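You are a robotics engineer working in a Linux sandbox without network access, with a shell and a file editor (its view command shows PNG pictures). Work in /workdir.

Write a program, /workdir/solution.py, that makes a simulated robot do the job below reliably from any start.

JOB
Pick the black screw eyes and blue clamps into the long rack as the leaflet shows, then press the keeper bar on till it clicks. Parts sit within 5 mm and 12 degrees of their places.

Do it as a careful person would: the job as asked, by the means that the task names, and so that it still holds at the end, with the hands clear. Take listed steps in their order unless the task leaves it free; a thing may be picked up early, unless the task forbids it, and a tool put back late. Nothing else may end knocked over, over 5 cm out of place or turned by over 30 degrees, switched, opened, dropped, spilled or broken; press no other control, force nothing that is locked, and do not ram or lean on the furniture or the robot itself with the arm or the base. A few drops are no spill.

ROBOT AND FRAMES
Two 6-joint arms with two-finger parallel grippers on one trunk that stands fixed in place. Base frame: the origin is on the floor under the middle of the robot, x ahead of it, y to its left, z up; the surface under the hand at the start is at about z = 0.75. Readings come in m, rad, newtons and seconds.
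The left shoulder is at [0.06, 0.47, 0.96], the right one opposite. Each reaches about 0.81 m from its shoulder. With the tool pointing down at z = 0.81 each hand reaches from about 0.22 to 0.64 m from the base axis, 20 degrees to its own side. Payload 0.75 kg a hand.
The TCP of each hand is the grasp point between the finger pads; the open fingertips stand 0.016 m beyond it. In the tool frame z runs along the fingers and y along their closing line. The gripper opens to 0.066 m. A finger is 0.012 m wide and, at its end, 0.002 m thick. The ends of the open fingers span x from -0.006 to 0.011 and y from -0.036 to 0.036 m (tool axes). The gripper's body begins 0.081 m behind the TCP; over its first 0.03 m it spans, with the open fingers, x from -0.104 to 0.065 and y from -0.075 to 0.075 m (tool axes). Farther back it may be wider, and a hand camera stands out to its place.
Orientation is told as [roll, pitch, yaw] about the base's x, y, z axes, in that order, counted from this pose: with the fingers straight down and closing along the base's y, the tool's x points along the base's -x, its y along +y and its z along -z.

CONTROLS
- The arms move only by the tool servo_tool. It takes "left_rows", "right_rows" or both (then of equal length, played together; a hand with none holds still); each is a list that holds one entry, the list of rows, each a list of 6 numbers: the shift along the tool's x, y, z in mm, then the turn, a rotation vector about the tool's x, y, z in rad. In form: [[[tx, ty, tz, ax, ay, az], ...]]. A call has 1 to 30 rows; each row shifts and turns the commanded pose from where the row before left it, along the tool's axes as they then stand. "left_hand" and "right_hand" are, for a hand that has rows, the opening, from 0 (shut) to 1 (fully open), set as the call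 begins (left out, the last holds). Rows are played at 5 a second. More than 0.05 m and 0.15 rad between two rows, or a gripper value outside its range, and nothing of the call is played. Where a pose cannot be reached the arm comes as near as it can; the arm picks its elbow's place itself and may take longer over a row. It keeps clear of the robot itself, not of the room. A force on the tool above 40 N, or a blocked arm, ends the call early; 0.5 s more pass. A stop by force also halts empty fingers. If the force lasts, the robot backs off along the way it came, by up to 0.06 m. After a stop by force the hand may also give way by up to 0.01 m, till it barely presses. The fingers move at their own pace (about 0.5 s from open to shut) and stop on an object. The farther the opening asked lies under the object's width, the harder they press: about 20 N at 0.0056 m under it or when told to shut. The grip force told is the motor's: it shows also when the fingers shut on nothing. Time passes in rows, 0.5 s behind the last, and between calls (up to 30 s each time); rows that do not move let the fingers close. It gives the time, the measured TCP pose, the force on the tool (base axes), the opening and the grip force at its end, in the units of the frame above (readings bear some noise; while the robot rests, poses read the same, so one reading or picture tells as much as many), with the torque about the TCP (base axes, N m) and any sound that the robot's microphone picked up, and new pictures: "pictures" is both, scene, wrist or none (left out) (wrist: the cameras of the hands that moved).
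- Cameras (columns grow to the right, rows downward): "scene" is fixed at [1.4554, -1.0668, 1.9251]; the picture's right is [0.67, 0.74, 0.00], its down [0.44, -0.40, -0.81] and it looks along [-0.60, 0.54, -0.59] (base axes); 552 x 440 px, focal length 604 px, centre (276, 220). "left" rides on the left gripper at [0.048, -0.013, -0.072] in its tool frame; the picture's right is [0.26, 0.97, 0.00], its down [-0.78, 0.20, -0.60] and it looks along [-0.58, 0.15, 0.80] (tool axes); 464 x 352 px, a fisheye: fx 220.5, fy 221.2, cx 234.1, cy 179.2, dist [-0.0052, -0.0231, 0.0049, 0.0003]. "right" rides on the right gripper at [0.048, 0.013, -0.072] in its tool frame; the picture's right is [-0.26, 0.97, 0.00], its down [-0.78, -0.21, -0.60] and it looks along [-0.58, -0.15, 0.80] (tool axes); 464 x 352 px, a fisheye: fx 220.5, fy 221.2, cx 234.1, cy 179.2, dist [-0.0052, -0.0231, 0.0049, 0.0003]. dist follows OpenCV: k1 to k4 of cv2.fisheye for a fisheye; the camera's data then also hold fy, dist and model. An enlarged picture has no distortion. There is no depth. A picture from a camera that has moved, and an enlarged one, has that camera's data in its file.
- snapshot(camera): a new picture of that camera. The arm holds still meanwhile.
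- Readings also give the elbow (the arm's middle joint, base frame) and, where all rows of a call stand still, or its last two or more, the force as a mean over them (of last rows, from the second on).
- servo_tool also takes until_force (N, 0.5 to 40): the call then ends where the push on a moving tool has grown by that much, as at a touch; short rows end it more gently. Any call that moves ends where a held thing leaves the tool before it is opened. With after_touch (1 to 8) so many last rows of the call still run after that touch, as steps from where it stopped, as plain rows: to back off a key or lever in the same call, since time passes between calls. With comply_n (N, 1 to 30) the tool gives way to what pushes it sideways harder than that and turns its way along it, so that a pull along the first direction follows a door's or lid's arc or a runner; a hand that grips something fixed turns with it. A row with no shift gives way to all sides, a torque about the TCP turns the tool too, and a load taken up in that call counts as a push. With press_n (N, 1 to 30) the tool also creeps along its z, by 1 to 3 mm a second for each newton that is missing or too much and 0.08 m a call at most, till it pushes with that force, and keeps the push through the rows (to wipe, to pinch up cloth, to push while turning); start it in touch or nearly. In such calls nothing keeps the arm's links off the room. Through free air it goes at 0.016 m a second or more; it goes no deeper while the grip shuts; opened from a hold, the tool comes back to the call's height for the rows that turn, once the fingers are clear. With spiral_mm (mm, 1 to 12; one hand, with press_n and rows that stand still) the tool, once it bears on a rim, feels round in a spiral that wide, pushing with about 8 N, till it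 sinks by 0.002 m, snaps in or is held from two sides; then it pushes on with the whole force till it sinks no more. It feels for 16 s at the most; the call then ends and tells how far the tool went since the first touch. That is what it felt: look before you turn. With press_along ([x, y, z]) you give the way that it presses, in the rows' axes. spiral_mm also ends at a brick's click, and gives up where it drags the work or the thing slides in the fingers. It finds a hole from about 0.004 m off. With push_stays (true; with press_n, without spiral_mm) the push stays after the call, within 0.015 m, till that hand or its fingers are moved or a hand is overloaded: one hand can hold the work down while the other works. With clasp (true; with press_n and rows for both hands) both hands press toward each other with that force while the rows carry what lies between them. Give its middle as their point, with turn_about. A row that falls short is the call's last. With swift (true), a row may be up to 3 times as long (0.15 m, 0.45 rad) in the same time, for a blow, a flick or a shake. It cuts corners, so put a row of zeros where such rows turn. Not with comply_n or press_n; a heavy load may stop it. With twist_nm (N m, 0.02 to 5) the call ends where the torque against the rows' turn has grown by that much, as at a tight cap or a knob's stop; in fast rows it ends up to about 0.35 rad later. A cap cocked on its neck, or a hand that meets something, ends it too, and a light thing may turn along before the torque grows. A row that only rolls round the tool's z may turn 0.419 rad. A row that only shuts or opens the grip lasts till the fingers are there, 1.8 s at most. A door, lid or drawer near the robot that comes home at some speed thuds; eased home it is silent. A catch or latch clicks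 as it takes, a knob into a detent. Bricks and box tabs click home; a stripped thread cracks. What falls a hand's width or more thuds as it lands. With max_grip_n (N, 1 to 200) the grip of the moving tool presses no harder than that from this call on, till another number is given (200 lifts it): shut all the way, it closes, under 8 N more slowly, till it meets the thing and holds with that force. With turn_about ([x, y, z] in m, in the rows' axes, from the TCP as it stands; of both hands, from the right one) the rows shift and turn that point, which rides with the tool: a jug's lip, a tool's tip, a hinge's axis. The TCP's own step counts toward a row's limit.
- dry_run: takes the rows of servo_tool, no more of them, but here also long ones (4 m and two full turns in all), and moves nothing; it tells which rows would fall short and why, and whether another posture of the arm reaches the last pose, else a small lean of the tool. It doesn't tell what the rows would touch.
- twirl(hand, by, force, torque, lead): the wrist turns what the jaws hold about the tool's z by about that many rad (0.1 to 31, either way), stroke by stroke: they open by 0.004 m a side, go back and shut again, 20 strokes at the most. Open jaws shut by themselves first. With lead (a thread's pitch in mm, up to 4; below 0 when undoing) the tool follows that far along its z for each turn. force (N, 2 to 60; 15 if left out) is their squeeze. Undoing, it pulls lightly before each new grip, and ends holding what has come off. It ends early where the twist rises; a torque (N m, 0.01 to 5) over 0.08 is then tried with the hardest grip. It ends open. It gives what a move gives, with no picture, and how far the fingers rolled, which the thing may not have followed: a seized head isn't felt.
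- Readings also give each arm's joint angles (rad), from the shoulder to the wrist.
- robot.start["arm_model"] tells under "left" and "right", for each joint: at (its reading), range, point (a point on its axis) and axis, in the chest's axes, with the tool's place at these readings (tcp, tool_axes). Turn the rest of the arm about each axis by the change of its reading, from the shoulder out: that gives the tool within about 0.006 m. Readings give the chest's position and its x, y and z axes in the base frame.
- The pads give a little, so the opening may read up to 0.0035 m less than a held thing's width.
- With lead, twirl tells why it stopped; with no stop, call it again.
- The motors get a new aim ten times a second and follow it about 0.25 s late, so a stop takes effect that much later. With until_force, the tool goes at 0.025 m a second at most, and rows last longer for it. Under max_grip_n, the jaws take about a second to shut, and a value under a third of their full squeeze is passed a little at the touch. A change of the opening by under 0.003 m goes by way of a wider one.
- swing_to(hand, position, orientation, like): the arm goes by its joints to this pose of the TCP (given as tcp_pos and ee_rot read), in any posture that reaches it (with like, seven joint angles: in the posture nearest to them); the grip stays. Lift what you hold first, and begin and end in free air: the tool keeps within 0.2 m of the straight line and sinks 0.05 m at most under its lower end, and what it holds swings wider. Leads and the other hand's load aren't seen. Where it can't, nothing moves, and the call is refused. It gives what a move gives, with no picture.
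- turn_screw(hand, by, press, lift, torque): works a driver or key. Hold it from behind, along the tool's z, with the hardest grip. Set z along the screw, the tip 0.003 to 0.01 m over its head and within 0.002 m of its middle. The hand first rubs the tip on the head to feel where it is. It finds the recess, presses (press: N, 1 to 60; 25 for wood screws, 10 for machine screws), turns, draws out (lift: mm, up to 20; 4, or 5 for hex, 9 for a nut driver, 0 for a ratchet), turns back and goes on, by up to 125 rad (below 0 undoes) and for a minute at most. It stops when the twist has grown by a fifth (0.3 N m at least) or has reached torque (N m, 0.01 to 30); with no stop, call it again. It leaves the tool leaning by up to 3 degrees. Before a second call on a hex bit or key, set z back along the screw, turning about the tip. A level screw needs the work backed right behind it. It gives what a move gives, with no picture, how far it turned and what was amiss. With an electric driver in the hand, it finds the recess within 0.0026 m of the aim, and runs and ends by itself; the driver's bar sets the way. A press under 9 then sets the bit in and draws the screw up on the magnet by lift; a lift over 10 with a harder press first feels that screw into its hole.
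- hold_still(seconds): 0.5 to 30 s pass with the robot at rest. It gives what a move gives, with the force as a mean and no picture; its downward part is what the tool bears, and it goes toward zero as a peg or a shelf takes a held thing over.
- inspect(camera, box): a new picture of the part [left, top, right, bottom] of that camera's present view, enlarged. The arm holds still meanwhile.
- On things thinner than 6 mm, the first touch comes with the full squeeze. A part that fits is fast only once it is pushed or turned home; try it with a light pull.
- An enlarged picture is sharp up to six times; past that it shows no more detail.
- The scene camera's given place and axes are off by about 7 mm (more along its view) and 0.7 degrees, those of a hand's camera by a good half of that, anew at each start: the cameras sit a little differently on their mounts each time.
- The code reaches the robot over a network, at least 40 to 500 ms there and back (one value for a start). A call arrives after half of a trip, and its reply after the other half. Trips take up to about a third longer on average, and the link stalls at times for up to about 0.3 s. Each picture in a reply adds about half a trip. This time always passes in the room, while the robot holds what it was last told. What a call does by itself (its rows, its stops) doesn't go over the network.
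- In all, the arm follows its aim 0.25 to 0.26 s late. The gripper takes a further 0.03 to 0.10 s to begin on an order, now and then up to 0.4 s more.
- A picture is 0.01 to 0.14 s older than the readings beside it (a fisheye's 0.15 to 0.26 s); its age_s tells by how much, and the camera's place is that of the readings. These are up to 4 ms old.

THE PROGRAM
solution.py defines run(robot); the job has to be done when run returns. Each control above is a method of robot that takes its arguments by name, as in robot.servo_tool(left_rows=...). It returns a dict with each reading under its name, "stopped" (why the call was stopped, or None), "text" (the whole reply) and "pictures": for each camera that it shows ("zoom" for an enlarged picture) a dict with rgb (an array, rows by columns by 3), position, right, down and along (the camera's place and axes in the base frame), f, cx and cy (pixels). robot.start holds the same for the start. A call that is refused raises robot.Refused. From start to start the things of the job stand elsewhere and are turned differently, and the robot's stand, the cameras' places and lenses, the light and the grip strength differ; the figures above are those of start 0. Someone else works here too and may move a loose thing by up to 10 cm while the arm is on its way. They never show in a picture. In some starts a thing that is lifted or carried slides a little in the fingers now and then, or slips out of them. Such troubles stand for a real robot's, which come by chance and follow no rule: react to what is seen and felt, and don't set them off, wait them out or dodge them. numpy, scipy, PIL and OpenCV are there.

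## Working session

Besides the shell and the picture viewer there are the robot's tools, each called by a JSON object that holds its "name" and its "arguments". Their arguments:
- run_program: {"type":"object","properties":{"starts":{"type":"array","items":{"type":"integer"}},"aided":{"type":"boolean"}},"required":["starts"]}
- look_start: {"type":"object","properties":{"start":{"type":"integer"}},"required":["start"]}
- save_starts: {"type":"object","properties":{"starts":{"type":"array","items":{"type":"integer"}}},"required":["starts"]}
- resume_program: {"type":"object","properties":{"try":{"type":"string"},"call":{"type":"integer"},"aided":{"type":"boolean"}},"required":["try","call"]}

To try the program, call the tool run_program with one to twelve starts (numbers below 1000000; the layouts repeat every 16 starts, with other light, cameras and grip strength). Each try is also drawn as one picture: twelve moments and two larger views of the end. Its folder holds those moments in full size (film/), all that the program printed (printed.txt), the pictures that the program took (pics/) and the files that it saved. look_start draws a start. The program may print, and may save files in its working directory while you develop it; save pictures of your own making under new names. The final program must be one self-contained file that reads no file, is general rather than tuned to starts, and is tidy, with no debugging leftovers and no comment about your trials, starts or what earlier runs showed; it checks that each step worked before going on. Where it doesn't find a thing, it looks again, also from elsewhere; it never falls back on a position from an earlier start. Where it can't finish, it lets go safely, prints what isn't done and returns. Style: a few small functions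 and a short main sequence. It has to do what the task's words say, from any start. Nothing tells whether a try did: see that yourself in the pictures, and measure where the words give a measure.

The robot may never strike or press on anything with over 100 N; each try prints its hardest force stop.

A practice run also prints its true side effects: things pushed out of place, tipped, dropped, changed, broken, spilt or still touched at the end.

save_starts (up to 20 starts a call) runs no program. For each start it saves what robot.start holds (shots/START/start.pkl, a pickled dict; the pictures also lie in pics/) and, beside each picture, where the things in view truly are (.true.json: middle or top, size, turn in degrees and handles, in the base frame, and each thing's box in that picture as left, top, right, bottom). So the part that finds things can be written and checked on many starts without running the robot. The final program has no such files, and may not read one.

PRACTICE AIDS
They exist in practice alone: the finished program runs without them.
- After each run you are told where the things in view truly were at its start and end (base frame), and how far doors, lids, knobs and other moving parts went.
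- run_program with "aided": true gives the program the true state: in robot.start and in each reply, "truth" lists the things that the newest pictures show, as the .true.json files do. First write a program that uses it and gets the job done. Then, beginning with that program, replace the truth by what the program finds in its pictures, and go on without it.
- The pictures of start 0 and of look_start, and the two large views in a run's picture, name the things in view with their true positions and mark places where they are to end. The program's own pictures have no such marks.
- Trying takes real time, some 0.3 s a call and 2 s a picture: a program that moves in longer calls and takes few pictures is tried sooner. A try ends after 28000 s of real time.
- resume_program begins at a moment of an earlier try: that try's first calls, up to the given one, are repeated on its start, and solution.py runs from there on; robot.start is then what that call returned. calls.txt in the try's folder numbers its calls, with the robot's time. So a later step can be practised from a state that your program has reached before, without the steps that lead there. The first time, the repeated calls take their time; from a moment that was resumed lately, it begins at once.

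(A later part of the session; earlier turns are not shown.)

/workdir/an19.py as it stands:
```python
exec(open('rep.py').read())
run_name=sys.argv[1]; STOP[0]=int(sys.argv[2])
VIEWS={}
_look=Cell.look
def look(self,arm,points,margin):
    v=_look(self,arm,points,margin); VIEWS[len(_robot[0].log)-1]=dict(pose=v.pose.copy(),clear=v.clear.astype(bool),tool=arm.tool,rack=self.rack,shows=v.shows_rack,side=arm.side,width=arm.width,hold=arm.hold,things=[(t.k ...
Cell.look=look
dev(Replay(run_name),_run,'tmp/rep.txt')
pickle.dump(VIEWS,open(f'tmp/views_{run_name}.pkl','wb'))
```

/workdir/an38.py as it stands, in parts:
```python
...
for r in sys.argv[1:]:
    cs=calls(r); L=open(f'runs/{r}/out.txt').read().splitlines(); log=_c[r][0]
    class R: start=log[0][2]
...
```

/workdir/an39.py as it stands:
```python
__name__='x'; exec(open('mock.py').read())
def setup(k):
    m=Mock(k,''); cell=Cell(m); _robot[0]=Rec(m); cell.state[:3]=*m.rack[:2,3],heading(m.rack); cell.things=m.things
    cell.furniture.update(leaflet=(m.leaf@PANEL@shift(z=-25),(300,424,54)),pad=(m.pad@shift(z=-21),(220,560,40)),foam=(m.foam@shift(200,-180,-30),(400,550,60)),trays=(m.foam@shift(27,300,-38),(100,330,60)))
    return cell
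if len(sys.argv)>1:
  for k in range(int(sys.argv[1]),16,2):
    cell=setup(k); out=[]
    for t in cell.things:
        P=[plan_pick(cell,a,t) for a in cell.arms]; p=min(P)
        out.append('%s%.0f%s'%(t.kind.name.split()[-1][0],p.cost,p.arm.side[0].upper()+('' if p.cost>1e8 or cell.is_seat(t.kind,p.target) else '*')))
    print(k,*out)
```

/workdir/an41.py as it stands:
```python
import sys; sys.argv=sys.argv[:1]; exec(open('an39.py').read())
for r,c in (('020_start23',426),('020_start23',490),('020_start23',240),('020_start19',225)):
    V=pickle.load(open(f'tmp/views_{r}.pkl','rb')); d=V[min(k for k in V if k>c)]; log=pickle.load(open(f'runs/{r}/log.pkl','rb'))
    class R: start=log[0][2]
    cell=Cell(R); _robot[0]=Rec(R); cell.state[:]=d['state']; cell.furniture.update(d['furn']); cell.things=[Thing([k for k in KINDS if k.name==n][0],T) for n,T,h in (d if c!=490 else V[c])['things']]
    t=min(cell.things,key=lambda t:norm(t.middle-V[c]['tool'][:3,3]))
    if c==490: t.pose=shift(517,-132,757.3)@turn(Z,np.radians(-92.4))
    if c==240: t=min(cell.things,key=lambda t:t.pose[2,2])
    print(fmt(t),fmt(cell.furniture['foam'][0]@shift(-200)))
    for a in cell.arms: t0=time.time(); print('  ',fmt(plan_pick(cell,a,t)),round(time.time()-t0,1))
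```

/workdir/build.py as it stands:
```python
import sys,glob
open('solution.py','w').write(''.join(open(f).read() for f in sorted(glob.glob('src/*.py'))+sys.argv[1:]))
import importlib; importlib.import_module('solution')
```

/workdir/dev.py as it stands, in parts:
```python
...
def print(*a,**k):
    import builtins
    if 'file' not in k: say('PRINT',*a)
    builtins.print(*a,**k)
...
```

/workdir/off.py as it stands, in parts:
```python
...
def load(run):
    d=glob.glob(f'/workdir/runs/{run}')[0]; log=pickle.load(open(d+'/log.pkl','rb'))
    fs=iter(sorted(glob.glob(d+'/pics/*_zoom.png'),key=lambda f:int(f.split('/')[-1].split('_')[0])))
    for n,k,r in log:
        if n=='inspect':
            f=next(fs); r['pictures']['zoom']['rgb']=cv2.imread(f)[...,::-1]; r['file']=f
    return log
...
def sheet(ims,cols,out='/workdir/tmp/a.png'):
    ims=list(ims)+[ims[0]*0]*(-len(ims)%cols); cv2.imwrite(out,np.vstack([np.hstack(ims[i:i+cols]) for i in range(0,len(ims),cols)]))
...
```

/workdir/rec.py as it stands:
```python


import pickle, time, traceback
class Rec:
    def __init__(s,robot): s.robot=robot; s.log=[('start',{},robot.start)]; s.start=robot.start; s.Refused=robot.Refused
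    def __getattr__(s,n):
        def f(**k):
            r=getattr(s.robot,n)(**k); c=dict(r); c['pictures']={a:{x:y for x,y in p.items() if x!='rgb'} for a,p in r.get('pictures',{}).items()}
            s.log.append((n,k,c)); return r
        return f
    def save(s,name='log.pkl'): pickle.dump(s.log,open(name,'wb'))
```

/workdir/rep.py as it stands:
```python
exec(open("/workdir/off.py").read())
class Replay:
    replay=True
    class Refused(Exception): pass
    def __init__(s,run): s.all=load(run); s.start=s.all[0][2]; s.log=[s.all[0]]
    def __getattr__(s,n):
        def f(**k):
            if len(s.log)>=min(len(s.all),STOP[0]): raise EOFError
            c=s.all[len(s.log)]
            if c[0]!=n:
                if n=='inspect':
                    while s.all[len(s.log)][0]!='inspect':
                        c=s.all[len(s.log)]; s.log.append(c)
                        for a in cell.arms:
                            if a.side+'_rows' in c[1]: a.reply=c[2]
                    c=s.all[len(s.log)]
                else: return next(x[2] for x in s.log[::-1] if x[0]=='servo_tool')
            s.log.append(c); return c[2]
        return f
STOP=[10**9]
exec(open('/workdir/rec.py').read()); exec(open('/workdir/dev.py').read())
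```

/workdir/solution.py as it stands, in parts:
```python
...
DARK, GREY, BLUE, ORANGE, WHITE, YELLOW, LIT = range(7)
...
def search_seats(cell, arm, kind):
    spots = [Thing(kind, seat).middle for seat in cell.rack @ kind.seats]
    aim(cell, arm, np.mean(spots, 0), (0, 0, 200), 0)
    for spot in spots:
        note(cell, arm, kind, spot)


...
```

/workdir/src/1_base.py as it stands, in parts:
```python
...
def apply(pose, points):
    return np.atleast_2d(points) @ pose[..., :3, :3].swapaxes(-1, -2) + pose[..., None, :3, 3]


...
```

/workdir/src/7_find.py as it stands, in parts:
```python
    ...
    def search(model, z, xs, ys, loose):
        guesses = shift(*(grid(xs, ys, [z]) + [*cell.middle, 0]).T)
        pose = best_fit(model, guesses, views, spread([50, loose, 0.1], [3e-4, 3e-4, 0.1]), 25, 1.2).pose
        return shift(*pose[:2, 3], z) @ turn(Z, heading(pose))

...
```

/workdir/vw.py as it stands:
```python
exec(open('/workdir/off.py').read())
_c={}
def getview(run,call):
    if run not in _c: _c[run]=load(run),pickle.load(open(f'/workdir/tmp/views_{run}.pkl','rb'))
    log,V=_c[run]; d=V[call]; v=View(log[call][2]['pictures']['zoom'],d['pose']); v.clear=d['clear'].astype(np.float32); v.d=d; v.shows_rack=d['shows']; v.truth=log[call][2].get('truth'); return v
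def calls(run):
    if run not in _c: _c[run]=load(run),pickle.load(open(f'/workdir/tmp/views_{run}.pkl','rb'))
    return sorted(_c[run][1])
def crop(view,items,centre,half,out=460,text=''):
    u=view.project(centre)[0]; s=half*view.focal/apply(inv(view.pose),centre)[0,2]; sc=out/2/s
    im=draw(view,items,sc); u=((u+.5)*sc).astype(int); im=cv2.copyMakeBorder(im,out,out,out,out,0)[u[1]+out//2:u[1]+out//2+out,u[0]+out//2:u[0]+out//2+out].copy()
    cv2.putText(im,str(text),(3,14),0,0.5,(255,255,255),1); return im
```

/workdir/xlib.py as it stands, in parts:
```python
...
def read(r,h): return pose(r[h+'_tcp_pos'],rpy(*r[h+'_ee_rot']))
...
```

```bash
cd /workdir && sed -i 's/class R: start=log\[0\]\[2\]/class R: start=log[0][2]; Refused=0/' an41.py && export OMP_NUM_THREADS=1 && python an41.py; python build.py rec.py dev.py; (python mock.py 0 move & python mock.py 8 rack; wait; python mock.py 12 & python mock.py 1 slip; wait) 2>&1 | cut -c1-200
```

```text
bar<517.4 -132.1 757.2|87.8 -0.0 0.0> <534.0 -223.5 760.0|0.6 0.0 0.0>
   plan 1221.5 L grip<54.0 -0.6 2.6|166.8 -27.2 27.2> to<311.6 -223.5 769.0|90.0 0.0 0.0> 0.4
   plan 11.9 R grip<-54.0 -1.9 -2.7|180.0 0.0 16.0> to<311.6 -223.5 769.0|90.0 0.0 0.0> 0.4
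bar<517.0 -132.0 757.3|-92.4 0.0 0.0> <533.5 -223.7 760.0|0.6 0.0 0.0>
   plan 1252.1 L grip<-54.0 1.9 -0.2|-13.2 -27.2 27.2> to<311.1 -223.7 769.0|-90.0 0.0 0.0> 0.4
   plan 11.7 R grip<54.0 1.9 -2.7|0.0 0.0 16.0> to<311.1 -223.7 769.0|90.0 0.0 0.0> 0.4
clamp<264.8 49.1 759.1|-96.4 3.9 91.6> <534.5 -201.7 760.0|0.5 0.0 0.0>
   plan 15.8 L grip<-2.6 1.3 0.0|14.9 0.0 -90.0> to<313.6 -201.7 771.8|-11.2 9.9 41.0> 1.1
   plan 15.9 R grip<-2.8 2.1 0.0|-175.1 0.0 90.0> to<312.5 -233.6 771.8|-71.2 9.9 41.0> 1.0
clamp<210.4 110.7 757.6|73.3 14.7 89.6> <488.1 -53.3 760.0|0.3 0.0 0.0>
   plan 22.7 L grip<-2.8 2.3 -1.1|-174.5 -3.4 70.3> to<268.9 -83.3 771.8|-11.2 9.9 41.0> 1.1
   plan 22.3 R grip<-2.8 2.3 -1.1|-155.7 3.4 70.3> to<266.8 -115.4 771.8|-101.2 9.9 41.0> 1.0
Setback: a black screw eye has moved.
The rack is filled and the keeper bar is on.
0 calls 330 cpu 47
Setback: the black screw eye and its seat are not both in sight.
Setback: the keeper bar is not in the fingers.
Setback: the keeper bar is not in the fingers.
The rack is filled and the keeper bar is on.
8 calls 532 cpu 73
The rack is filled and the keeper bar is on.
12 calls 367 cpu 47
Setback: the left arm was stopped: left the tool.
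Setback: the right arm was stopped: left the tool.
The rack is filled and the keeper bar is on.
1 calls 461 cpu 57
```

```bash
cd /workdir && grep "identify bar\|Setback\|find_rack" tmp/mock8.txt | grep -v NO | cut -c1-150
```

```text
[8] find_rack <437.8 179.9 767.0|0.0 0.0 0.0>n617 s0.93 
[49]  identify bar [479.3  95.6 764. ] ok <473.2 100.5 777.8|-90.2 -0.0 0.0> plain n143/111 s0.99/0.56 
[111] PRINT Setback: the black screw eye and its seat are not both in sight.
[124] find_rack <408.1 219.0 767.0|-0.1 0.0 0.0>n187 s0.34 
[153]  identify bar [446.3 136.6 764. ] ok <439.2 141.2 793.0|-89.2 10.8 -13.0> FREE n118/135 s0.83/0.95 
[160]  identify bar [451.7 136.4 764. ] ok <443.4 139.4 775.6|-90.2 0.0 -0.0> plain n184/76 s1.00/0.52 
[166]  identify bar [453.1 153.8 764. ] ok <443.2 140.1 776.1|89.9 -0.0 0.0> plain n198/198 s1.00/1.00 
[378]   identify bar [443.4 139.4 777.3] ok <441.4 136.1 790.4|-90.1 -0.0 0.0> plain n228/262 s0.80/0.82 
[385] PRINT Setback: the keeper bar is not in the fingers.
[393] find_rack <407.3 219.4 767.0|-0.1 0.0 0.0>n397 s0.78 
[396]  identify bar [446.6 132.5 764. ] ok <437.0 159.5 813.2|-90.1 0.0 0.0> plain n118/118 s0.83/0.83 
[401]  identify bar [451.9 133.9 764. ] ok <443.3 139.5 775.8|90.0 -0.0 0.0> plain n179/178 s1.00/0.99 
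[405]  identify bar [452.4 152.8 764. ] ok <443.4 140.2 776.1|89.9 0.0 0.0> plain n198/199 s1.00/1.00 
[445]   identify bar [443.3 139.5 777.4] ok <441.2 135.7 791.8|-90.1 -0.0 0.0> plain n224/237 s0.79/0.82 
[452] PRINT Setback: the keeper bar is not in the fingers.
[460] find_rack <407.4 219.3 767.0|-0.1 0.0 0.0>n403 s0.79 
[463]  identify bar [446.7 132.2 764. ] ok <437.1 151.6 813.5|89.9 0.0 -0.0> plain n118/124 s0.81/0.83 
[468]  identify bar [453.  102.9 764. ] ok <442.4 114.9 778.0|89.9 -0.0 0.0> plain n112/113 s0.70/0.70 
[476]  identify bar [455.2 152.6 764. ] ok <442.9 138.7 776.5|89.9 0.0 0.0> plain n197/198 s0.99/1.00 
[508]   identify bar [442.4 114.9 779.6] ok <443.4 138.4 777.8|89.9 0.0 0.0> plain n130/139 s0.93/0.94 
```

```bash
cd /workdir && cp -r src bak/src_021 && python build.py rec.py dev.py && python -c "import ast;ast.parse(open('solution.py').read())"
```

```text
(no output)
```

{"name": "run_program", "arguments": {"starts": [32,34,35,37,38,39,41,45,46,47,51,55], "aided": true}}

```text
start 32: the program ran to its end; ended at 550 s after 330 calls; force stops 0; side effects: none; picture: runs/021_start32/film.png
truly, at the start (base frame, m): peg rack middle [0.377, 0.131, 0.789], turned -91.0 degrees; black screw eye middle [0.321, 0.417, 0.764], turned 160.0 degrees; black screw eye middle [0.235, 0.326, 0.764], turned 9.0 degrees; black screw eye middle [0.292, 0.032, 0.764], turned 91.0 degrees; blue spring clamp middle [0.262, -0.141, 0.767], turned 89.0 degrees; blue spring clamp middle [0.233, 0.138, 0.767], turned 0.0 degrees; blue spring clamp middle [0.408, -0.124, 0.767], turned -45.0 degrees; keeper bar middle [0.412, 0.051, 0.775], turned -91.0 degrees; clamp lever middle [0.397, -0.135, 0.767], turned to -0.0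 degrees (shut 0.0, open 27.0); clamp lever middle [0.278, -0.141, 0.767], turned to -0.0 degrees (shut 0.0, open 27.0); test pad middle [0.329, 0.132, 0.755], turned -91.0 degrees; clamp tray middle [0.512, 0.36, 0.766], turned -90.0 degrees; clamp lever middle [0.234, 0.122, 0.767], turned to -0.0 degrees (shut 0.0, open 27.0); screw eye middle [0.646, -0.117, 0.793], turned -75.0 degrees; eye tray middle [0.512, 0.515, 0.766], turned -90.0 degrees; rack leaflet middle [0.323, -0.424, 0.883], turned -86.0 degrees
truly, at the end (base frame, m): peg rack middle [0.375, 0.137, 0.789], turned -91.0 degrees; black screw eye middle [0.379, 0.272, 0.778], turned 178.0 degrees; black screw eye middle [0.377, 0.179, 0.778], turned 179.0 degrees; black screw eye middle [0.378, 0.225, 0.778], turned 178.0 degrees; blue spring clamp middle [0.356, 0.07, 0.773], turned -1.0 degrees; blue spring clamp middle [0.357, 0.124, 0.773], turned 0.0 degrees; blue spring clamp middle [0.356, 0.015, 0.773], turned 0.0 degrees; keeper bar middle [0.402, 0.225, 0.815], turned -91.0 degrees; rack leaflet middle [0.323, -0.424, 0.883], turned -86.0 degrees
truly, parts that move: clamp lever turns from 0 (shut) to 27 (open) degrees: -0 at the start, -0 to -0 on the way, -0 at the end; clamp lever turns from 0 (shut) to 27 (open) degrees: -0 at the start, -0 to -0 on the way, -0 at the end; clamp lever turns from 0 (shut) to 27 (open) degrees: -0 at the start, -0 to -0 on the way, -0 at the end; clamp lever turns from 0 (shut) to 27 (open) degrees: -0 at the start, -0 to -0 on the way, -0 at the end; clamp lever turns from 0 (shut) to 27 (open) degrees: -0 at the start, -0 to -0 on the way, -0 at the end; clamp lever turns from 0 (shut) to 27 (open) degrees: -0 at the start, -0 to -0 on the way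, -0 at the end; clamp lever turns from 0 (shut) to 27 (open) degrees: -0 at the start, -0 to -0 on the way, -0 at the end; clamp lever turns from 0 (shut) to 27 (open) degrees: -0 at the start, -0 to -0 on the way, -0 at the end
The rack is filled and the keeper bar is on.

start 34: the program ran to its end; ended at 789 s after 455 calls; force stops 0; side effects: none; picture: runs/021_start34/film.png
truly, at the start (base frame, m): peg rack middle [0.488, 0.03, 0.789], turned -90.0 degrees; black screw eye middle [0.496, 0.362, 0.753], turned -5.0 degrees; black screw eye middle [0.333, 0.153, 0.766], turned -24.0 degrees; black screw eye middle [0.375, -0.237, 0.764], turned 15.0 degrees; blue spring clamp middle [0.474, -0.24, 0.767], turned -102.0 degrees; blue spring clamp middle [0.32, -0.058, 0.764], turned -150.0 degrees; blue spring clamp middle [0.533, -0.224, 0.767], turned 67.0 degrees; keeper bar middle [0.524, -0.05, 0.775], turned -90.0 degrees; test pad middle [0.44, 0.03, 0.755], turned -90.0 degrees; clamp lever middle [0.312, -0.045, 0.762], turned to -0.0 degrees (shut 0.0, open 27.0); clamp lever middle [0.459, -0.238, 0.767], turned to -0.0 degrees (shut 0.0, open 27.0); clamp lever middle [0.548, -0.23, 0.767], turned to -0.0 degrees (shut 0.0, open 27.0); clamp tray middle [0.612, 0.26, 0.766], turned -90.0 degrees; rack leaflet middle [0.45, -0.512, 0.883], turned -92.0 degrees
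truly, at the end (base frame, m): peg rack middle [0.488, 0.033, 0.789], turned -90.0 degrees; black screw eye middle [0.49, 0.121, 0.778], turned 180.0 degrees; black screw eye middle [0.489, 0.075, 0.778], turned -179.0 degrees; black screw eye middle [0.488, 0.169, 0.778], turned 180.0 degrees; blue spring clamp middle [0.471, -0.035, 0.773], turned 0.0 degrees; blue spring clamp middle [0.47, 0.021, 0.773], turned -1.0 degrees; blue spring clamp middle [0.47, -0.091, 0.773], turned 0.0 degrees; keeper bar middle [0.514, 0.121, 0.815], turned -90.0 degrees; rack leaflet middle [0.45, -0.512, 0.883], turned -92.0 degrees
truly, parts that move: clamp lever turns from 0 (shut) to 27 (open) degrees: -0 at the start, -0 to -0 on the way, -0 at the end; clamp lever turns from 0 (shut) to 27 (open) degrees: -0 at the start, -0 to -0 on the way, -0 at the end; clamp lever turns from 0 (shut) to 27 (open) degrees: -0 at the start, -0 to -0 on the way, -0 at the end; clamp lever turns from 0 (shut) to 27 (open) degrees: -0 at the start, -0 to -0 on the way, -0 at the end; clamp lever turns from 0 (shut) to 27 (open) degrees: -0 at the start, -0 to -0 on the way, -0 at the end; clamp lever turns from 0 (shut) to 27 (open) degrees: -0 at the start, -0 to -0 on the way, -0 at the end; clamp lever turns from 0 (shut) to 27 (open) degrees: -0 at the start, -0 to -0 on the way, -0 at the end; clamp lever turns from 0 (shut) to 27 (open) degrees: -0 at the start, -0 to -0 on the way, -0 at the end
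The rack is filled and the keeper bar is on.

start 35: the program ran to its end; ended at 563 s after 353 calls; force stops 0; side effects: none; picture: runs/021_start35/film.png
truly, at the start (base frame, m): peg rack middle [0.388, 0.13, 0.789], turned -90.0 degrees; black screw eye middle [0.327, 0.477, 0.753], turned 49.0 degrees; black screw eye middle [0.3, 0.339, 0.764], turned -174.0 degrees; black screw eye middle [0.229, 0.017, 0.764], turned 51.0 degrees; blue spring clamp middle [0.236, 0.168, 0.767], turned 169.0 degrees; blue spring clamp middle [0.207, 0.109, 0.752], turned 73.0 degrees; blue spring clamp middle [0.313, -0.106, 0.767], turned 30.0 degrees; keeper bar middle [0.425, 0.05, 0.775], turned -90.0 degrees; clamp lever middle [0.209, 0.114, 0.767], turned to -0.0 degrees (shut 0.0, open 27.0); test pad middle [0.34, 0.13, 0.755], turned -90.0 degrees; clamp lever middle [0.322, -0.12, 0.767], turned to -0.0 degrees (shut 0.0, open 27.0); clamp lever middle [0.238, 0.183, 0.767], turned to -0.0 degrees (shut 0.0, open 27.0); clamp tray middle [0.512, 0.36, 0.766], turned -90.0 degrees; eye tray middle [0.512, 0.515, 0.766], turned -90.0 degrees; spring clamp middle [0.647, -0.01, 0.796], turned 60.0 degrees; clamp lever middle [0.662, -0.017, 0.796], turned to -0.0 degrees (shut 0.0, open 27.0)
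truly, at the end (base frame, m): peg rack middle [0.385, 0.131, 0.789], turned -90.0 degrees; black screw eye middle [0.387, 0.266, 0.778], turned 180.0 degrees; black screw eye middle [0.385, 0.22, 0.778], turned -180.0 degrees; black screw eye middle [0.389, 0.171, 0.778], turned -180.0 degrees; blue spring clamp middle [0.369, 0.063, 0.773], turned 0.0 degrees; blue spring clamp middle [0.367, 0.1, 0.773], turned -1.0 degrees; blue spring clamp middle [0.368, 0.008, 0.773], turned 1.0 degrees; keeper bar middle [0.41, 0.219, 0.815], turned -90.0 degrees; rack leaflet middle [0.332, -0.433, 0.883], turned -95.0 degrees
truly, parts that move: clamp lever turns from 0 (shut) to 27 (open) degrees: -0 at the start, -0 to -0 on the way, -0 at the end; clamp lever turns from 0 (shut) to 27 (open) degrees: -0 at the start, -0 to -0 on the way, -0 at the end; clamp lever turns from 0 (shut) to 27 (open) degrees: -0 at the start, -0 to -0 on the way, -0 at the end; clamp lever turns from 0 (shut) to 27 (open) degrees: -0 at the start, -0 to -0 on the way, -0 at the end; clamp lever turns from 0 (shut) to 27 (open) degrees: -0 at the start, -0 to -0 on the way, -0 at the end; clamp lever turns from 0 (shut) to 27 (open) degrees: -0 at the start, -0 to -0 on the way, -0 at the end; clamp lever turns from 0 (shut) to 27 (open) degrees: -0 at the start, -0 to -0 on the way, -0 at the end; clamp lever turns from 0 (shut) to 27 (open) degrees: -0 at the start, -0 to -0 on the way, -0 at the end
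The rack is filled and the keeper bar is on.

start 37: the program ran to its end; ended at 461 s after 303 calls; force stops 0; side effects: none; picture: runs/021_start37/film.png
truly, at the start (base frame, m): peg rack middle [0.427, 0.17, 0.789], turned -88.0 degrees; black screw eye middle [0.31, 0.431, 0.764], turned 106.0 degrees; black screw eye middle [0.301, 0.307, 0.764], turned -67.0 degrees; black screw eye middle [0.282, 0.059, 0.764], turned -47.0 degrees; blue spring clamp middle [0.412, -0.031, 0.767], turned 22.0 degrees; blue spring clamp middle [0.292, -0.043, 0.767], turned 5.0 degrees; blue spring clamp middle [0.343, -0.098, 0.767], turned 150.0 degrees; keeper bar middle [0.465, 0.091, 0.775], turned -88.0 degrees; clamp lever middle [0.35, -0.083, 0.767], turned to -0.0 degrees (shut 0.0, open 27.0); clamp lever middle [0.294, -0.059, 0.767], turned to -0.0 degrees (shut 0.0, open 27.0); clamp lever middle [0.418, -0.045, 0.767], turned to -0.0 degrees (shut 0.0, open 27.0); test pad middle [0.379, 0.169, 0.755], turned -88.0 degrees; clamp tray middle [0.562, 0.41, 0.766], turned -90.0 degrees; eye tray middle [0.562, 0.565, 0.766], turned -90.0 degrees; screw eye middle [0.696, -0.067, 0.793], turned -75.0 degrees; rack leaflet middle [0.373, -0.385, 0.883], turned -91.0 degrees
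truly, at the end (base frame, m): peg rack middle [0.423, 0.168, 0.789], turned -88.0 degrees; black screw eye middle [0.42, 0.303, 0.778], turned -178.0 degrees; black screw eye middle [0.421, 0.255, 0.778], turned -179.0 degrees; black screw eye middle [0.423, 0.209, 0.778], turned -178.0 degrees; blue spring clamp middle [0.405, 0.155, 0.773], turned 1.0 degrees; blue spring clamp middle [0.408, 0.101, 0.773], turned 2.0 degrees; blue spring clamp middle [0.409, 0.048, 0.773], turned 2.0 degrees; keeper bar middle [0.446, 0.256, 0.815], turned -88.0 degrees; rack leaflet middle [0.373, -0.385, 0.883], turned -91.0 degrees
truly, parts that move: clamp lever turns from 0 (shut) to 27 (open) degrees: -0 at the start, -0 to -0 on the way, -0 at the end; clamp lever turns from 0 (shut) to 27 (open) degrees: -0 at the start, -0 to -0 on the way, -0 at the end; clamp lever turns from 0 (shut) to 27 (open) degrees: -0 at the start, -0 to -0 on the way, -0 at the end; clamp lever turns from 0 (shut) to 27 (open) degrees: -0 at the start, -0 to -0 on the way, -0 at the end; clamp lever turns from 0 (shut) to 27 (open) degrees: -0 at the start, -0 to -0 on the way, -0 at the end; clamp lever turns from 0 (shut) to 27 (open) degrees: -0 at the start, -0 to -0 on the way, -0 at the end; clamp lever turns from 0 (shut) to 27 (open) degrees: -0 at the start, -0 to -0 on the way, -0 at the end; clamp lever turns from 0 (shut) to 27 (open) degrees: -0 at the start, -0 to -0 on the way, -0 at the end
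The rack is filled and the keeper bar is on.

start 38: the program ran to its end; ended at 751 s after 433 calls; force stops 0; side effects: none; picture: runs/021_start38/film.png
truly, at the start (base frame, m): peg rack middle [0.488, 0.03, 0.789], turned -90.0 degrees; black screw eye middle [0.481, 0.258, 0.764], turned -15.0 degrees; black screw eye middle [0.33, 0.217, 0.764], turned 22.0 degrees; black screw eye middle [0.333, -0.091, 0.765], turned 27.0 degrees; blue spring clamp middle [0.35, 0.011, 0.767], turned 15.0 degrees; blue spring clamp middle [0.44, 0.39, 0.756], turned 41.0 degrees; blue spring clamp middle [0.513, -0.22, 0.767], turned 119.0 degrees; keeper bar middle [0.525, -0.05, 0.775], turned -90.0 degrees; clamp lever middle [0.355, -0.004, 0.767], turned to -0.0 degrees (shut 0.0, open 27.0); test pad middle [0.44, 0.03, 0.755], turned -90.0 degrees; clamp lever middle [0.527, -0.211, 0.767], turned to -0.0 degrees (shut 0.0, open 27.0); clamp lever middle [0.451, 0.379, 0.756], turned to -0.0 degrees (shut 0.0, open 27.0); clamp tray middle [0.612, 0.26, 0.766], turned -90.0 degrees; rack leaflet middle [0.446, -0.495, 0.883], turned -92.0 degrees
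truly, at the end (base frame, m): peg rack middle [0.488, 0.03, 0.789], turned -90.0 degrees; black screw eye middle [0.489, 0.165, 0.778], turned 179.0 degrees; black screw eye middle [0.491, 0.117, 0.778], turned 179.0 degrees; black screw eye middle [0.489, 0.071, 0.778], turned 178.0 degrees; blue spring clamp middle [0.471, -0.036, 0.773], turned 0.0 degrees; blue spring clamp middle [0.471, 0.016, 0.773], turned 0.0 degrees; blue spring clamp middle [0.469, -0.093, 0.773], turned 1.0 degrees; keeper bar middle [0.514, 0.118, 0.815], turned 90.0 degrees; rack leaflet middle [0.446, -0.495, 0.883], turned -92.0 degrees
truly, parts that move: clamp lever turns from 0 (shut) to 27 (open) degrees: -0 at the start, -0 to -0 on the way, -0 at the end; clamp lever turns from 0 (shut) to 27 (open) degrees: -0 at the start, -0 to -0 on the way, -0 at the end; clamp lever turns from 0 (shut) to 27 (open) degrees: -0 at the start, -0 to -0 on the way, -0 at the end; clamp lever turns from 0 (shut) to 27 (open) degrees: -0 at the start, -0 to -0 on the way, -0 at the end; clamp lever turns from 0 (shut) to 27 (open) degrees: -0 at the start, -0 to -0 on the way, -0 at the end; clamp lever turns from 0 (shut) to 27 (open) degrees: -0 at the start, -0 to -0 on the way, -0 at the end; clamp lever turns from 0 (shut) to 27 (open) degrees: -0 at the start, -0 to -0 on the way, -0 at the end; clamp lever turns from 0 (shut) to 27 (open) degrees: -0 at the start, -0 to -0 on the way, -0 at the end
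Setback: the right arm was stopped: stopped in row 20 (right hand): the held thing left the tool; the commanded pose is now the measured one.
The rack is filled and the keeper bar is on.

start 39: the program ran to its end; ended at 1214 s after 724 calls; force stops 0; side effects: none; picture: runs/021_start39/film.png
truly, at the start (base frame, m): peg rack middle [0.448, -0.074, 0.789], turned -87.0 degrees; black screw eye middle [0.384, 0.273, 0.759], turned 155.0 degrees; black screw eye middle [0.295, 0.161, 0.764], turned -100.0 degrees; black screw eye middle [0.332, -0.089, 0.764], turned 75.0 degrees; blue spring clamp middle [0.342, -0.289, 0.767], turned -79.0 degrees; blue spring clamp middle [0.268, 0.047, 0.768], turned -96.0 degrees; blue spring clamp middle [0.275, -0.138, 0.764], turned -79.0 degrees; keeper bar middle [0.523, -0.133, 0.758], turned -93.0 degrees; clamp lever middle [0.269, 0.05, 0.752], turned to -0.0 degrees (shut 0.0, open 27.0); test pad middle [0.39, -0.02, 0.755], turned -90.0 degrees; clamp lever middle [0.262, -0.14, 0.756], turned to -0.0 degrees (shut 0.0, open 27.0); clamp lever middle [0.327, -0.293, 0.767], turned to -0.0 degrees (shut 0.0, open 27.0); clamp tray middle [0.562, 0.21, 0.766], turned -90.0 degrees
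truly, at the end (base frame, m): peg rack middle [0.448, -0.074, 0.789], turned -87.0 degrees; black screw eye middle [0.446, 0.014, 0.778], turned -178.0 degrees; black screw eye middle [0.444, 0.061, 0.778], turned -178.0 degrees; black screw eye middle [0.448, -0.032, 0.778], turned -178.0 degrees; blue spring clamp middle [0.438, -0.197, 0.773], turned 3.0 degrees; blue spring clamp middle [0.434, -0.143, 0.773], turned 4.0 degrees; blue spring clamp middle [0.431, -0.089, 0.773], turned 4.0 degrees; keeper bar middle [0.47, 0.016, 0.815], turned 93.0 degrees; rack leaflet middle [0.399, -0.563, 0.883], turned -92.0 degrees; clamp lever middle [0.439, -0.213, 0.773], turned to -0.0 degrees (shut 0.0, open 27.0)
truly, parts that move: clamp lever turns from 0 (shut) to 27 (open) degrees: -0 at the start, -0 to -0 on the way, -0 at the end; clamp lever turns from 0 (shut) to 27 (open) degrees: -0 at the start, -0 to -0 on the way, -0 at the end; clamp lever turns from 0 (shut) to 27 (open) degrees: -0 at the start, -0 to -0 on the way, -0 at the end; clamp lever turns from 0 (shut) to 27 (open) degrees: -0 at the start, -0 to -0 on the way, -0 at the end; clamp lever turns from 0 (shut) to 27 (open) degrees: -0 at the start, -0 to -0 on the way, -0 at the end; clamp lever turns from 0 (shut) to 27 (open) degrees: -0 at the start, -0 to -0 on the way, -0 at the end; clamp lever turns from 0 (shut) to 27 (open) degrees: -0 at the start, -0 to -0 on the way, -0 at the end; clamp lever turns from 0 (shut) to 27 (open) degrees: -0 at the start, -0 to -0 on the way, -0 at the end
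Setback: no loose keeper bar is in sight.
Setback: no loose keeper bar is in sight.
Setback: no loose keeper bar is in sight.
Setback: no loose keeper bar is in sight.
The rack is filled and the keeper bar is on.

start 41: the program ran to its end; ended at 615 s after 347 calls; force stops 0; side effects: none; picture: runs/021_start41/film.png
truly, at the start (base frame, m): peg rack middle [0.438, 0.13, 0.789], turned -90.0 degrees; black screw eye middle [0.332, 0.256, 0.764], turned 141.0 degrees; black screw eye middle [0.377, 0.474, 0.753], turned 6.0 degrees; black screw eye middle [0.307, 0.086, 0.764], turned -47.0 degrees; blue spring clamp middle [0.417, -0.12, 0.767], turned -171.0 degrees; blue spring clamp middle [0.329, -0.092, 0.767], turned -91.0 degrees; blue spring clamp middle [0.487, -0.086, 0.767], turned -28.0 degrees; keeper bar middle [0.475, 0.05, 0.775], turned -90.0 degrees; clamp lever middle [0.313, -0.093, 0.767], turned to -0.0 degrees (shut 0.0, open 27.0); test pad middle [0.39, 0.13, 0.755], turned -90.0 degrees; clamp lever middle [0.414, -0.105, 0.767], turned to -0.0 degrees (shut 0.0, open 27.0); clamp tray middle [0.562, 0.36, 0.766], turned -90.0 degrees; clamp lever middle [0.481, -0.101, 0.767], turned to -0.0 degrees (shut 0.0, open 27.0); eye tray middle [0.562, 0.515, 0.766], turned -90.0 degrees
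truly, at the end (base frame, m): peg rack middle [0.44, 0.129, 0.789], turned -90.0 degrees; black screw eye middle [0.44, 0.218, 0.778], turned 179.0 degrees; black screw eye middle [0.44, 0.265, 0.778], turned 180.0 degrees; black screw eye middle [0.441, 0.171, 0.778], turned -179.0 degrees; blue spring clamp middle [0.423, 0.007, 0.773], turned 1.0 degrees; blue spring clamp middle [0.421, 0.117, 0.773], turned -1.0 degrees; blue spring clamp middle [0.421, 0.062, 0.773], turned 0.0 degrees; keeper bar middle [0.465, 0.217, 0.815], turned -90.0 degrees; rack leaflet middle [0.4, -0.419, 0.883], turned -94.0 degrees
truly, parts that move: clamp lever turns from 0 (shut) to 27 (open) degrees: -0 at the start, -0 to -0 on the way, -0 at the end; clamp lever turns from 0 (shut) to 27 (open) degrees: -0 at the start, -0 to -0 on the way, -0 at the end; clamp lever turns from 0 (shut) to 27 (open) degrees: -0 at the start, -0 to -0 on the way, -0 at the end; clamp lever turns from 0 (shut) to 27 (open) degrees: -0 at the start, -0 to -0 on the way, -0 at the end; clamp lever turns from 0 (shut) to 27 (open) degrees: -0 at the start, -0 to -0 on the way, -0 at the end; clamp lever turns from 0 (shut) to 27 (open) degrees: -0 at the start, -0 to -0 on the way, -0 at the end; clamp lever turns from 0 (shut) to 27 (open) degrees: -0 at the start, -0 to -0 on the way, -0 at the end; clamp lever turns from 0 (shut) to 27 (open) degrees: -0 at the start, -0 to -0 on the way, -0 at the end
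Setback: a blue clamp has moved.
The rack is filled and the keeper bar is on.

start 45: the program ran to its end; ended at 582 s after 321 calls; force stops 0; side effects: none; picture: runs/021_start45/film.png
truly, at the start (base frame, m): peg rack middle [0.382, 0.028, 0.789], turned -89.0 degrees; black screw eye middle [0.295, 0.326, 0.76], turned 56.0 degrees; black screw eye middle [0.272, 0.227, 0.764], turned -10.0 degrees; black screw eye middle [0.275, -0.019, 0.764], turned 123.0 degrees; blue spring clamp middle [0.415, -0.194, 0.767], turned 100.0 degrees; blue spring clamp middle [0.377, 0.234, 0.767], turned 96.0 degrees; blue spring clamp middle [0.25, -0.137, 0.767], turned 113.0 degrees; keeper bar middle [0.419, -0.052, 0.775], turned -89.0 degrees; test pad middle [0.334, 0.027, 0.755], turned -89.0 degrees; clamp lever middle [0.393, 0.236, 0.767], turned to -0.0 degrees (shut 0.0, open 27.0); clamp lever middle [0.264, -0.13, 0.767], turned to -0.0 degrees (shut 0.0, open 27.0); clamp lever middle [0.43, -0.19, 0.767], turned to -0.0 degrees (shut 0.0, open 27.0); clamp tray middle [0.512, 0.26, 0.766], turned -90.0 degrees; screw eye middle [0.646, -0.217, 0.793], turned -75.0 degrees; spring clamp middle [0.647, -0.11, 0.796], turned 60.0 degrees; clamp lever middle [0.662, -0.117, 0.796], turned to -0.0 degrees (shut 0.0, open 27.0)
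truly, at the end (base frame, m): peg rack middle [0.382, 0.028, 0.789], turned -89.0 degrees; black screw eye middle [0.382, 0.164, 0.778], turned 180.0 degrees; black screw eye middle [0.383, 0.069, 0.778], turned -180.0 degrees; black screw eye middle [0.382, 0.117, 0.778], turned -180.0 degrees; blue spring clamp middle [0.367, -0.095, 0.773], turned 2.0 degrees; blue spring clamp middle [0.367, -0.041, 0.773], turned 0.0 degrees; blue spring clamp middle [0.364, 0.014, 0.773], turned 1.0 degrees; keeper bar middle [0.407, 0.116, 0.815], turned 91.0 degrees; rack leaflet middle [0.348, -0.527, 0.883], turned -96.0 degrees
truly, parts that move: clamp lever turns from 0 (shut) to 27 (open) degrees: -0 at the start, -0 to -0 on the way, -0 at the end; clamp lever turns from 0 (shut) to 27 (open) degrees: -0 at the start, -0 to -0 on the way, -0 at the end; clamp lever turns from 0 (shut) to 27 (open) degrees: -0 at the start, -0 to -0 on the way, -0 at the end; clamp lever turns from 0 (shut) to 27 (open) degrees: -0 at the start, -0 to -0 on the way, -0 at the end; clamp lever turns from 0 (shut) to 27 (open) degrees: -0 at the start, -0 to -0 on the way, -0 at the end; clamp lever turns from 0 (shut) to 27 (open) degrees: -0 at the start, -0 to -0 on the way, -0 at the end; clamp lever turns from 0 (shut) to 27 (open) degrees: -0 at the start, -0 to -0 on the way, -0 at the end; clamp lever turns from 0 (shut) to 27 (open) degrees: -0 at the start, -0 to -0 on the way, -0 at the end
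The rack is filled and the keeper bar is on.

start 46: the program ran to its end; ended at 585 s after 374 calls; force stops 0; side effects: none; picture: runs/021_start46/film.png
truly, at the start (base frame, m): peg rack middle [0.421, 0.005, 0.789], turned -89.0 degrees; black screw eye middle [0.339, 0.288, 0.763], turned -88.0 degrees; black screw eye middle [0.414, 0.281, 0.764], turned 109.0 degrees; black screw eye middle [0.319, -0.006, 0.764], turned 60.0 degrees; blue spring clamp middle [0.267, -0.175, 0.767], turned 88.0 degrees; blue spring clamp middle [0.273, 0.083, 0.767], turned -148.0 degrees; blue spring clamp middle [0.341, -0.228, 0.767], turned -47.0 degrees; keeper bar middle [0.459, -0.075, 0.775], turned -89.0 degrees; clamp lever middle [0.33, -0.24, 0.767], turned to -0.0 degrees (shut 0.0, open 27.0); clamp lever middle [0.283, -0.174, 0.767], turned to -0.0 degrees (shut 0.0, open 27.0); clamp lever middle [0.264, 0.096, 0.767], turned to -0.0 degrees (shut 0.0, open 27.0); test pad middle [0.373, 0.004, 0.755], turned -89.0 degrees; screw eye middle [0.696, -0.267, 0.793], turned -75.0 degrees; spring clamp middle [0.697, -0.16, 0.796], turned 60.0 degrees; clamp lever middle [0.712, -0.167, 0.796], turned to -0.0 degrees (shut 0.0, open 27.0); rack leaflet middle [0.383, -0.575, 0.883], turned -85.0 degrees
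truly, at the end (base frame, m): peg rack middle [0.421, 0.005, 0.789], turned -89.0 degrees; black screw eye middle [0.421, 0.094, 0.778], turned -179.0 degrees; black screw eye middle [0.414, 0.281, 0.764], turned 109.0 degrees; black screw eye middle [0.422, 0.047, 0.778], turned -179.0 degrees; blue spring clamp middle [0.267, -0.175, 0.767], turned 88.0 degrees; blue spring clamp middle [0.273, 0.083, 0.767], turned -148.0 degrees; blue spring clamp middle [0.341, -0.228, 0.767], turned -47.0 degrees; keeper bar middle [0.459, -0.075, 0.775], turned -89.0 degrees; rack leaflet middle [0.383, -0.575, 0.883], turned -85.0 degrees; clamp lever middle [0.33, -0.24, 0.767], turned to -0.0 degrees (shut 0.0, open 27.0); clamp lever middle [0.283, -0.174, 0.767], turned to -0.0 degrees (shut 0.0, open 27.0)
truly, parts that move: clamp lever turns from 0 (shut) to 27 (open) degrees: -0 at the start, -0 to -0 on the way, -0 at the end; clamp lever turns from 0 (shut) to 27 (open) degrees: -0 at the start, -0 to -0 on the way, -0 at the end; clamp lever turns from 0 (shut) to 27 (open) degrees: -0 at the start, -0 to -0 on the way, -0 at the end; clamp lever turns from 0 (shut) to 27 (open) degrees: -0 at the start, -0 to -0 on the way, -0 at the end
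Setback: no loose black screw eye is in sight.
Setback: no loose black screw eye is in sight.
Setback: no loose black screw eye is in sight.
Setback: no loose black screw eye is in sight.
Setback: no loose black screw eye is in sight.
Setback: no loose black screw eye is in sight.
Not done: 1 x black screw eye, 3 x blue clamp, 1 x keeper bar.

start 47: the program ran to its end; ended at 795 s after 480 calls; force stops 0; side effects: none; picture: runs/021_start47/film.png
truly, at the start (base frame, m): peg rack middle [0.388, 0.077, 0.789], turned -91.0 degrees; black screw eye middle [0.29, 0.302, 0.764], turned -170.0 degrees; black screw eye middle [0.277, 0.172, 0.764], turned -94.0 degrees; black screw eye middle [0.225, -0.074, 0.764], turned -113.0 degrees; blue spring clamp middle [0.302, -0.112, 0.767], turned -2.0 degrees; blue spring clamp middle [0.388, 0.291, 0.767], turned -1.0 degrees; blue spring clamp middle [0.246, -0.202, 0.767], turned 103.0 degrees; keeper bar middle [0.423, -0.05, 0.775], turned -90.0 degrees; clamp lever middle [0.389, 0.275, 0.767], turned to -0.0 degrees (shut 0.0, open 27.0); clamp tray middle [0.512, 0.26, 0.766], turned -90.0 degrees; test pad middle [0.34, 0.03, 0.755], turned -90.0 degrees; clamp lever middle [0.302, -0.128, 0.767], turned to -0.0 degrees (shut 0.0, open 27.0); clamp lever middle [0.261, -0.198, 0.767], turned to -0.0 degrees (shut 0.0, open 27.0); eye tray middle [0.512, 0.415, 0.766], turned -90.0 degrees; rack leaflet middle [0.325, -0.491, 0.883], turned -89.0 degrees
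truly, at the end (base frame, m): peg rack middle [0.388, 0.077, 0.789], turned -91.0 degrees; black screw eye middle [0.391, 0.118, 0.778], turned 178.0 degrees; black screw eye middle [0.39, 0.166, 0.778], turned 179.0 degrees; black screw eye middle [0.391, 0.213, 0.778], turned 178.0 degrees; blue spring clamp middle [0.369, 0.008, 0.773], turned -1.0 degrees; blue spring clamp middle [0.37, 0.065, 0.773], turned 0.0 degrees; blue spring clamp middle [0.369, -0.044, 0.773], turned -1.0 degrees; keeper bar middle [0.415, 0.165, 0.815], turned -91.0 degrees; rack leaflet middle [0.325, -0.491, 0.883], turned -89.0 degrees
truly, parts that move: clamp lever turns from 0 (shut) to 27 (open) degrees: -0 at the start, -0 to -0 on the way, -0 at the end; clamp lever turns from 0 (shut) to 27 (open) degrees: -0 at the start, -0 to -0 on the way, -0 at the end; clamp lever turns from 0 (shut) to 27 (open) degrees: -0 at the start, -0 to -0 on the way, -0 at the end; clamp lever turns from 0 (shut) to 27 (open) degrees: -0 at the start, -0 to -0 on the way, -0 at the end; clamp lever turns from 0 (shut) to 27 (open) degrees: -0 at the start, -0 to -0 on the way, -0 at the end; clamp lever turns from 0 (shut) to 27 (open) degrees: -0 at the start, -0 to -0 on the way, -0 at the end; clamp lever turns from 0 (shut) to 27 (open) degrees: -0 at the start, -0 to -0 on the way, -0 at the end; clamp lever turns from 0 (shut) to 27 (open) degrees: -0 at the start, -0 to -0 on the way, -0 at the end
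Setback: the black screw eye is not in the fingers.
Setback: the fingers do not get past a black screw eye.
Setback: the blue clamp and its seat are not both in sight.
The rack is filled and the keeper bar is on.

start 51: the program ran to its end; ended at 535 s after 343 calls; force stops 0; side effects: none; picture: runs/021_start51/film.png
truly, at the start (base frame, m): peg rack middle [0.388, 0.13, 0.789], turned -90.0 degrees; black screw eye middle [0.327, 0.477, 0.753], turned 49.0 degrees; black screw eye middle [0.3, 0.339, 0.764], turned -174.0 degrees; black screw eye middle [0.229, 0.017, 0.764], turned 51.0 degrees; blue spring clamp middle [0.236, 0.168, 0.767], turned 169.0 degrees; blue spring clamp middle [0.207, 0.109, 0.752], turned 73.0 degrees; blue spring clamp middle [0.313, -0.106, 0.767], turned 30.0 degrees; keeper bar middle [0.425, 0.05, 0.775], turned -90.0 degrees; clamp lever middle [0.209, 0.114, 0.767], turned to -0.0 degrees (shut 0.0, open 27.0); test pad middle [0.34, 0.13, 0.755], turned -90.0 degrees; clamp lever middle [0.322, -0.119, 0.767], turned to -0.0 degrees (shut 0.0, open 27.0); clamp lever middle [0.238, 0.183, 0.767], turned to -0.0 degrees (shut 0.0, open 27.0); clamp tray middle [0.512, 0.36, 0.766], turned -90.0 degrees; spring clamp middle [0.647, -0.009, 0.796], turned 60.0 degrees; eye tray middle [0.512, 0.515, 0.766], turned -90.0 degrees; clamp lever middle [0.662, -0.017, 0.796], turned to -0.0 degrees (shut 0.0, open 27.0)
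truly, at the end (base frame, m): peg rack middle [0.386, 0.13, 0.789], turned -90.0 degrees; black screw eye middle [0.386, 0.266, 0.778], turned 179.0 degrees; black screw eye middle [0.386, 0.219, 0.778], turned 179.0 degrees; black screw eye middle [0.386, 0.172, 0.778], turned 180.0 degrees; blue spring clamp middle [0.368, 0.064, 0.773], turned 0.0 degrees; blue spring clamp middle [0.37, 0.099, 0.773], turned -1.0 degrees; blue spring clamp middle [0.369, 0.008, 0.773], turned 0.0 degrees; keeper bar middle [0.411, 0.219, 0.815], turned -90.0 degrees; rack leaflet middle [0.332, -0.433, 0.883], turned -95.0 degrees
truly, parts that move: clamp lever turns from 0 (shut) to 27 (open) degrees: -0 at the start, -0 to -0 on the way, -0 at the end; clamp lever turns from 0 (shut) to 27 (open) degrees: -0 at the start, -0 to -0 on the way, -0 at the end; clamp lever turns from 0 (shut) to 27 (open) degrees: -0 at the start, -0 to -0 on the way, -0 at the end; clamp lever turns from 0 (shut) to 27 (open) degrees: -0 at the start, -0 to -0 on the way, -0 at the end; clamp lever turns from 0 (shut) to 27 (open) degrees: -0 at the start, -0 to -0 on the way, -0 at the end; clamp lever turns from 0 (shut) to 27 (open) degrees: -0 at the start, -0 to -0 on the way, -0 at the end; clamp lever turns from 0 (shut) to 27 (open) degrees: -0 at the start, -0 to -0 on the way, -0 at the end; clamp lever turns from 0 (shut) to 27 (open) degrees: -0 at the start, -0 to -0 on the way, -0 at the end
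The rack is filled and the keeper bar is on.

start 55: the program ran to its end; ended at 666 s after 396 calls; force stops 0; side effects: none; picture: runs/021_start55/film.png
truly, at the start (base frame, m): peg rack middle [0.448, -0.074, 0.789], turned -87.0 degrees; black screw eye middle [0.384, 0.273, 0.759], turned 155.0 degrees; black screw eye middle [0.295, 0.161, 0.764], turned -100.0 degrees; black screw eye middle [0.332, -0.089, 0.764], turned 75.0 degrees; blue spring clamp middle [0.342, -0.289, 0.767], turned -79.0 degrees; blue spring clamp middle [0.268, 0.047, 0.768], turned -96.0 degrees; blue spring clamp middle [0.275, -0.138, 0.764], turned -79.0 degrees; keeper bar middle [0.523, -0.133, 0.758], turned -93.0 degrees; test pad middle [0.39, -0.02, 0.755], turned -90.0 degrees; clamp lever middle [0.269, 0.05, 0.752], turned to -0.0 degrees (shut 0.0, open 27.0); clamp lever middle [0.262, -0.14, 0.756], turned to -0.0 degrees (shut 0.0, open 27.0); clamp lever middle [0.327, -0.293, 0.767], turned to -0.0 degrees (shut 0.0, open 27.0); clamp tray middle [0.562, 0.21, 0.766], turned -90.0 degrees; rack leaflet middle [0.399, -0.563, 0.883], turned -92.0 degrees; spring clamp middle [0.697, -0.16, 0.796], turned 60.0 degrees; eye tray middle [0.562, 0.365, 0.766], turned -90.0 degrees
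truly, at the end (base frame, m): peg rack middle [0.448, -0.074, 0.789], turned -87.0 degrees; black screw eye middle [0.444, 0.015, 0.778], turned -178.0 degrees; black screw eye middle [0.442, 0.061, 0.778], turned -178.0 degrees; black screw eye middle [0.447, -0.032, 0.778], turned -178.0 degrees; blue spring clamp middle [0.438, -0.196, 0.773], turned 3.0 degrees; blue spring clamp middle [0.434, -0.142, 0.773], turned 3.0 degrees; blue spring clamp middle [0.43, -0.088, 0.773], turned 4.0 degrees; keeper bar middle [0.469, 0.016, 0.815], turned -87.0 degrees; rack leaflet middle [0.399, -0.563, 0.883], turned -92.0 degrees; clamp lever middle [0.439, -0.212, 0.773], turned to -0.0 degrees (shut 0.0, open 27.0); clamp lever middle [0.436, -0.158, 0.773], turned to -0.0 degrees (shut 0.0, open 27.0)
truly, parts that move: clamp lever turns from 0 (shut) to 27 (open) degrees: -0 at the start, -0 to -0 on the way, -0 at the end; clamp lever turns from 0 (shut) to 27 (open) degrees: -0 at the start, -0 to -0 on the way, -0 at the end; clamp lever turns from 0 (shut) to 27 (open) degrees: -0 at the start, -0 to -0 on the way, -0 at the end; clamp lever turns from 0 (shut) to 27 (open) degrees: -0 at the start, -0 to -0 on the way, -0 at the end; clamp lever turns from 0 (shut) to 27 (open) degrees: -0 at the start, -0 to -0 on the way, -0 at the end; clamp lever turns from 0 (shut) to 27 (open) degrees: -0 at the start, -0 to -0 on the way, -0 at the end; clamp lever turns from 0 (shut) to 27 (open) degrees: -0 at the start, -0 to -0 on the way, -0 at the end; clamp lever turns from 0 (shut) to 27 (open) degrees: -0 at the start, -0 to -0 on the way, -0 at the end
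The rack is filled and the keeper bar is on.
```

```bash
cd /workdir; export OMP_NUM_THREADS=1; (for s in 35 46 41; do python an19.py 021_start$s 2000; done & for s in 39 47; do python an19.py 021_start$s 2000; done; wait) >/dev/null 2>&1; grep "examine.*True" runs/021_start35/out.txt | tail -6; cat > an42.py <<'EOF'
exec(open('vw.py').read())
import re
r='021_start35'; ims=[]
for l in [l for l in open(f'runs/{r}/out.txt') if re.search('examine.*True <-',l)][-3:]:
    c=int(l[1:l.index(']')]); v=getview(r,c); p=np.array(re.search('<([^|]*)',l)[1].split(),float)
    ims.append(crop(v,[],apply(v.d['rack'],p)[0],32,440,f'{c} y{p[1]}'))
sheet(ims,3)
EOF
python an42.py; python - <<'EOF'
import pickle
log=pickle.load(open('/workdir/runs/021_start35/log.pkl','rb'))
for n,k,r in log[::-1]:
    T=[t for t in r.get('truth') or [] if t['name']=='blue spring clamp']
    if len(T)==3: print(*T,sep='\n'); break
EOF
```

```text
[306] examine L seated=True <-16.6 -21.7 5.6|-1.5 -0.0 -0.0> 
[310] examine L seated=True <-16.4 -75.8 5.9|-0.5 -0.0 -0.0> 
[314] examine L seated=True <-18.5 -131.2 5.6|0.1 0.0 -0.0> 
[318] examine L seated=True <28.5 41.2 11.5|0.8 0.0 -0.0> 
[322] examine L seated=True <24.4 88.8 11.7|-0.5 0.0 -0.0> 
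[326] examine L seated=True <26.8 135.1 11.7|-1.5 0.0 0.0> 
{'name': 'blue spring clamp', 'centre': [0.369, 0.063, 0.773], 'size': [0.051, 0.017, 0.012], 'yaw': 0.0, 'tilt': 0, 'foot_top_z': [0.767, 0.779]}
{'name': 'blue spring clamp', 'centre': [0.367, 0.1, 0.773], 'size': [0.051, 0.017, 0.012], 'yaw': -1.0, 'tilt': 180, 'foot_top_z': [0.767, 0.779]}
{'name': 'blue spring clamp', 'centre': [0.368, 0.008, 0.773], 'size': [0.051, 0.017, 0.012], 'yaw': 1.0, 'tilt': 0, 'foot_top_z': [0.767, 0.779]}
```

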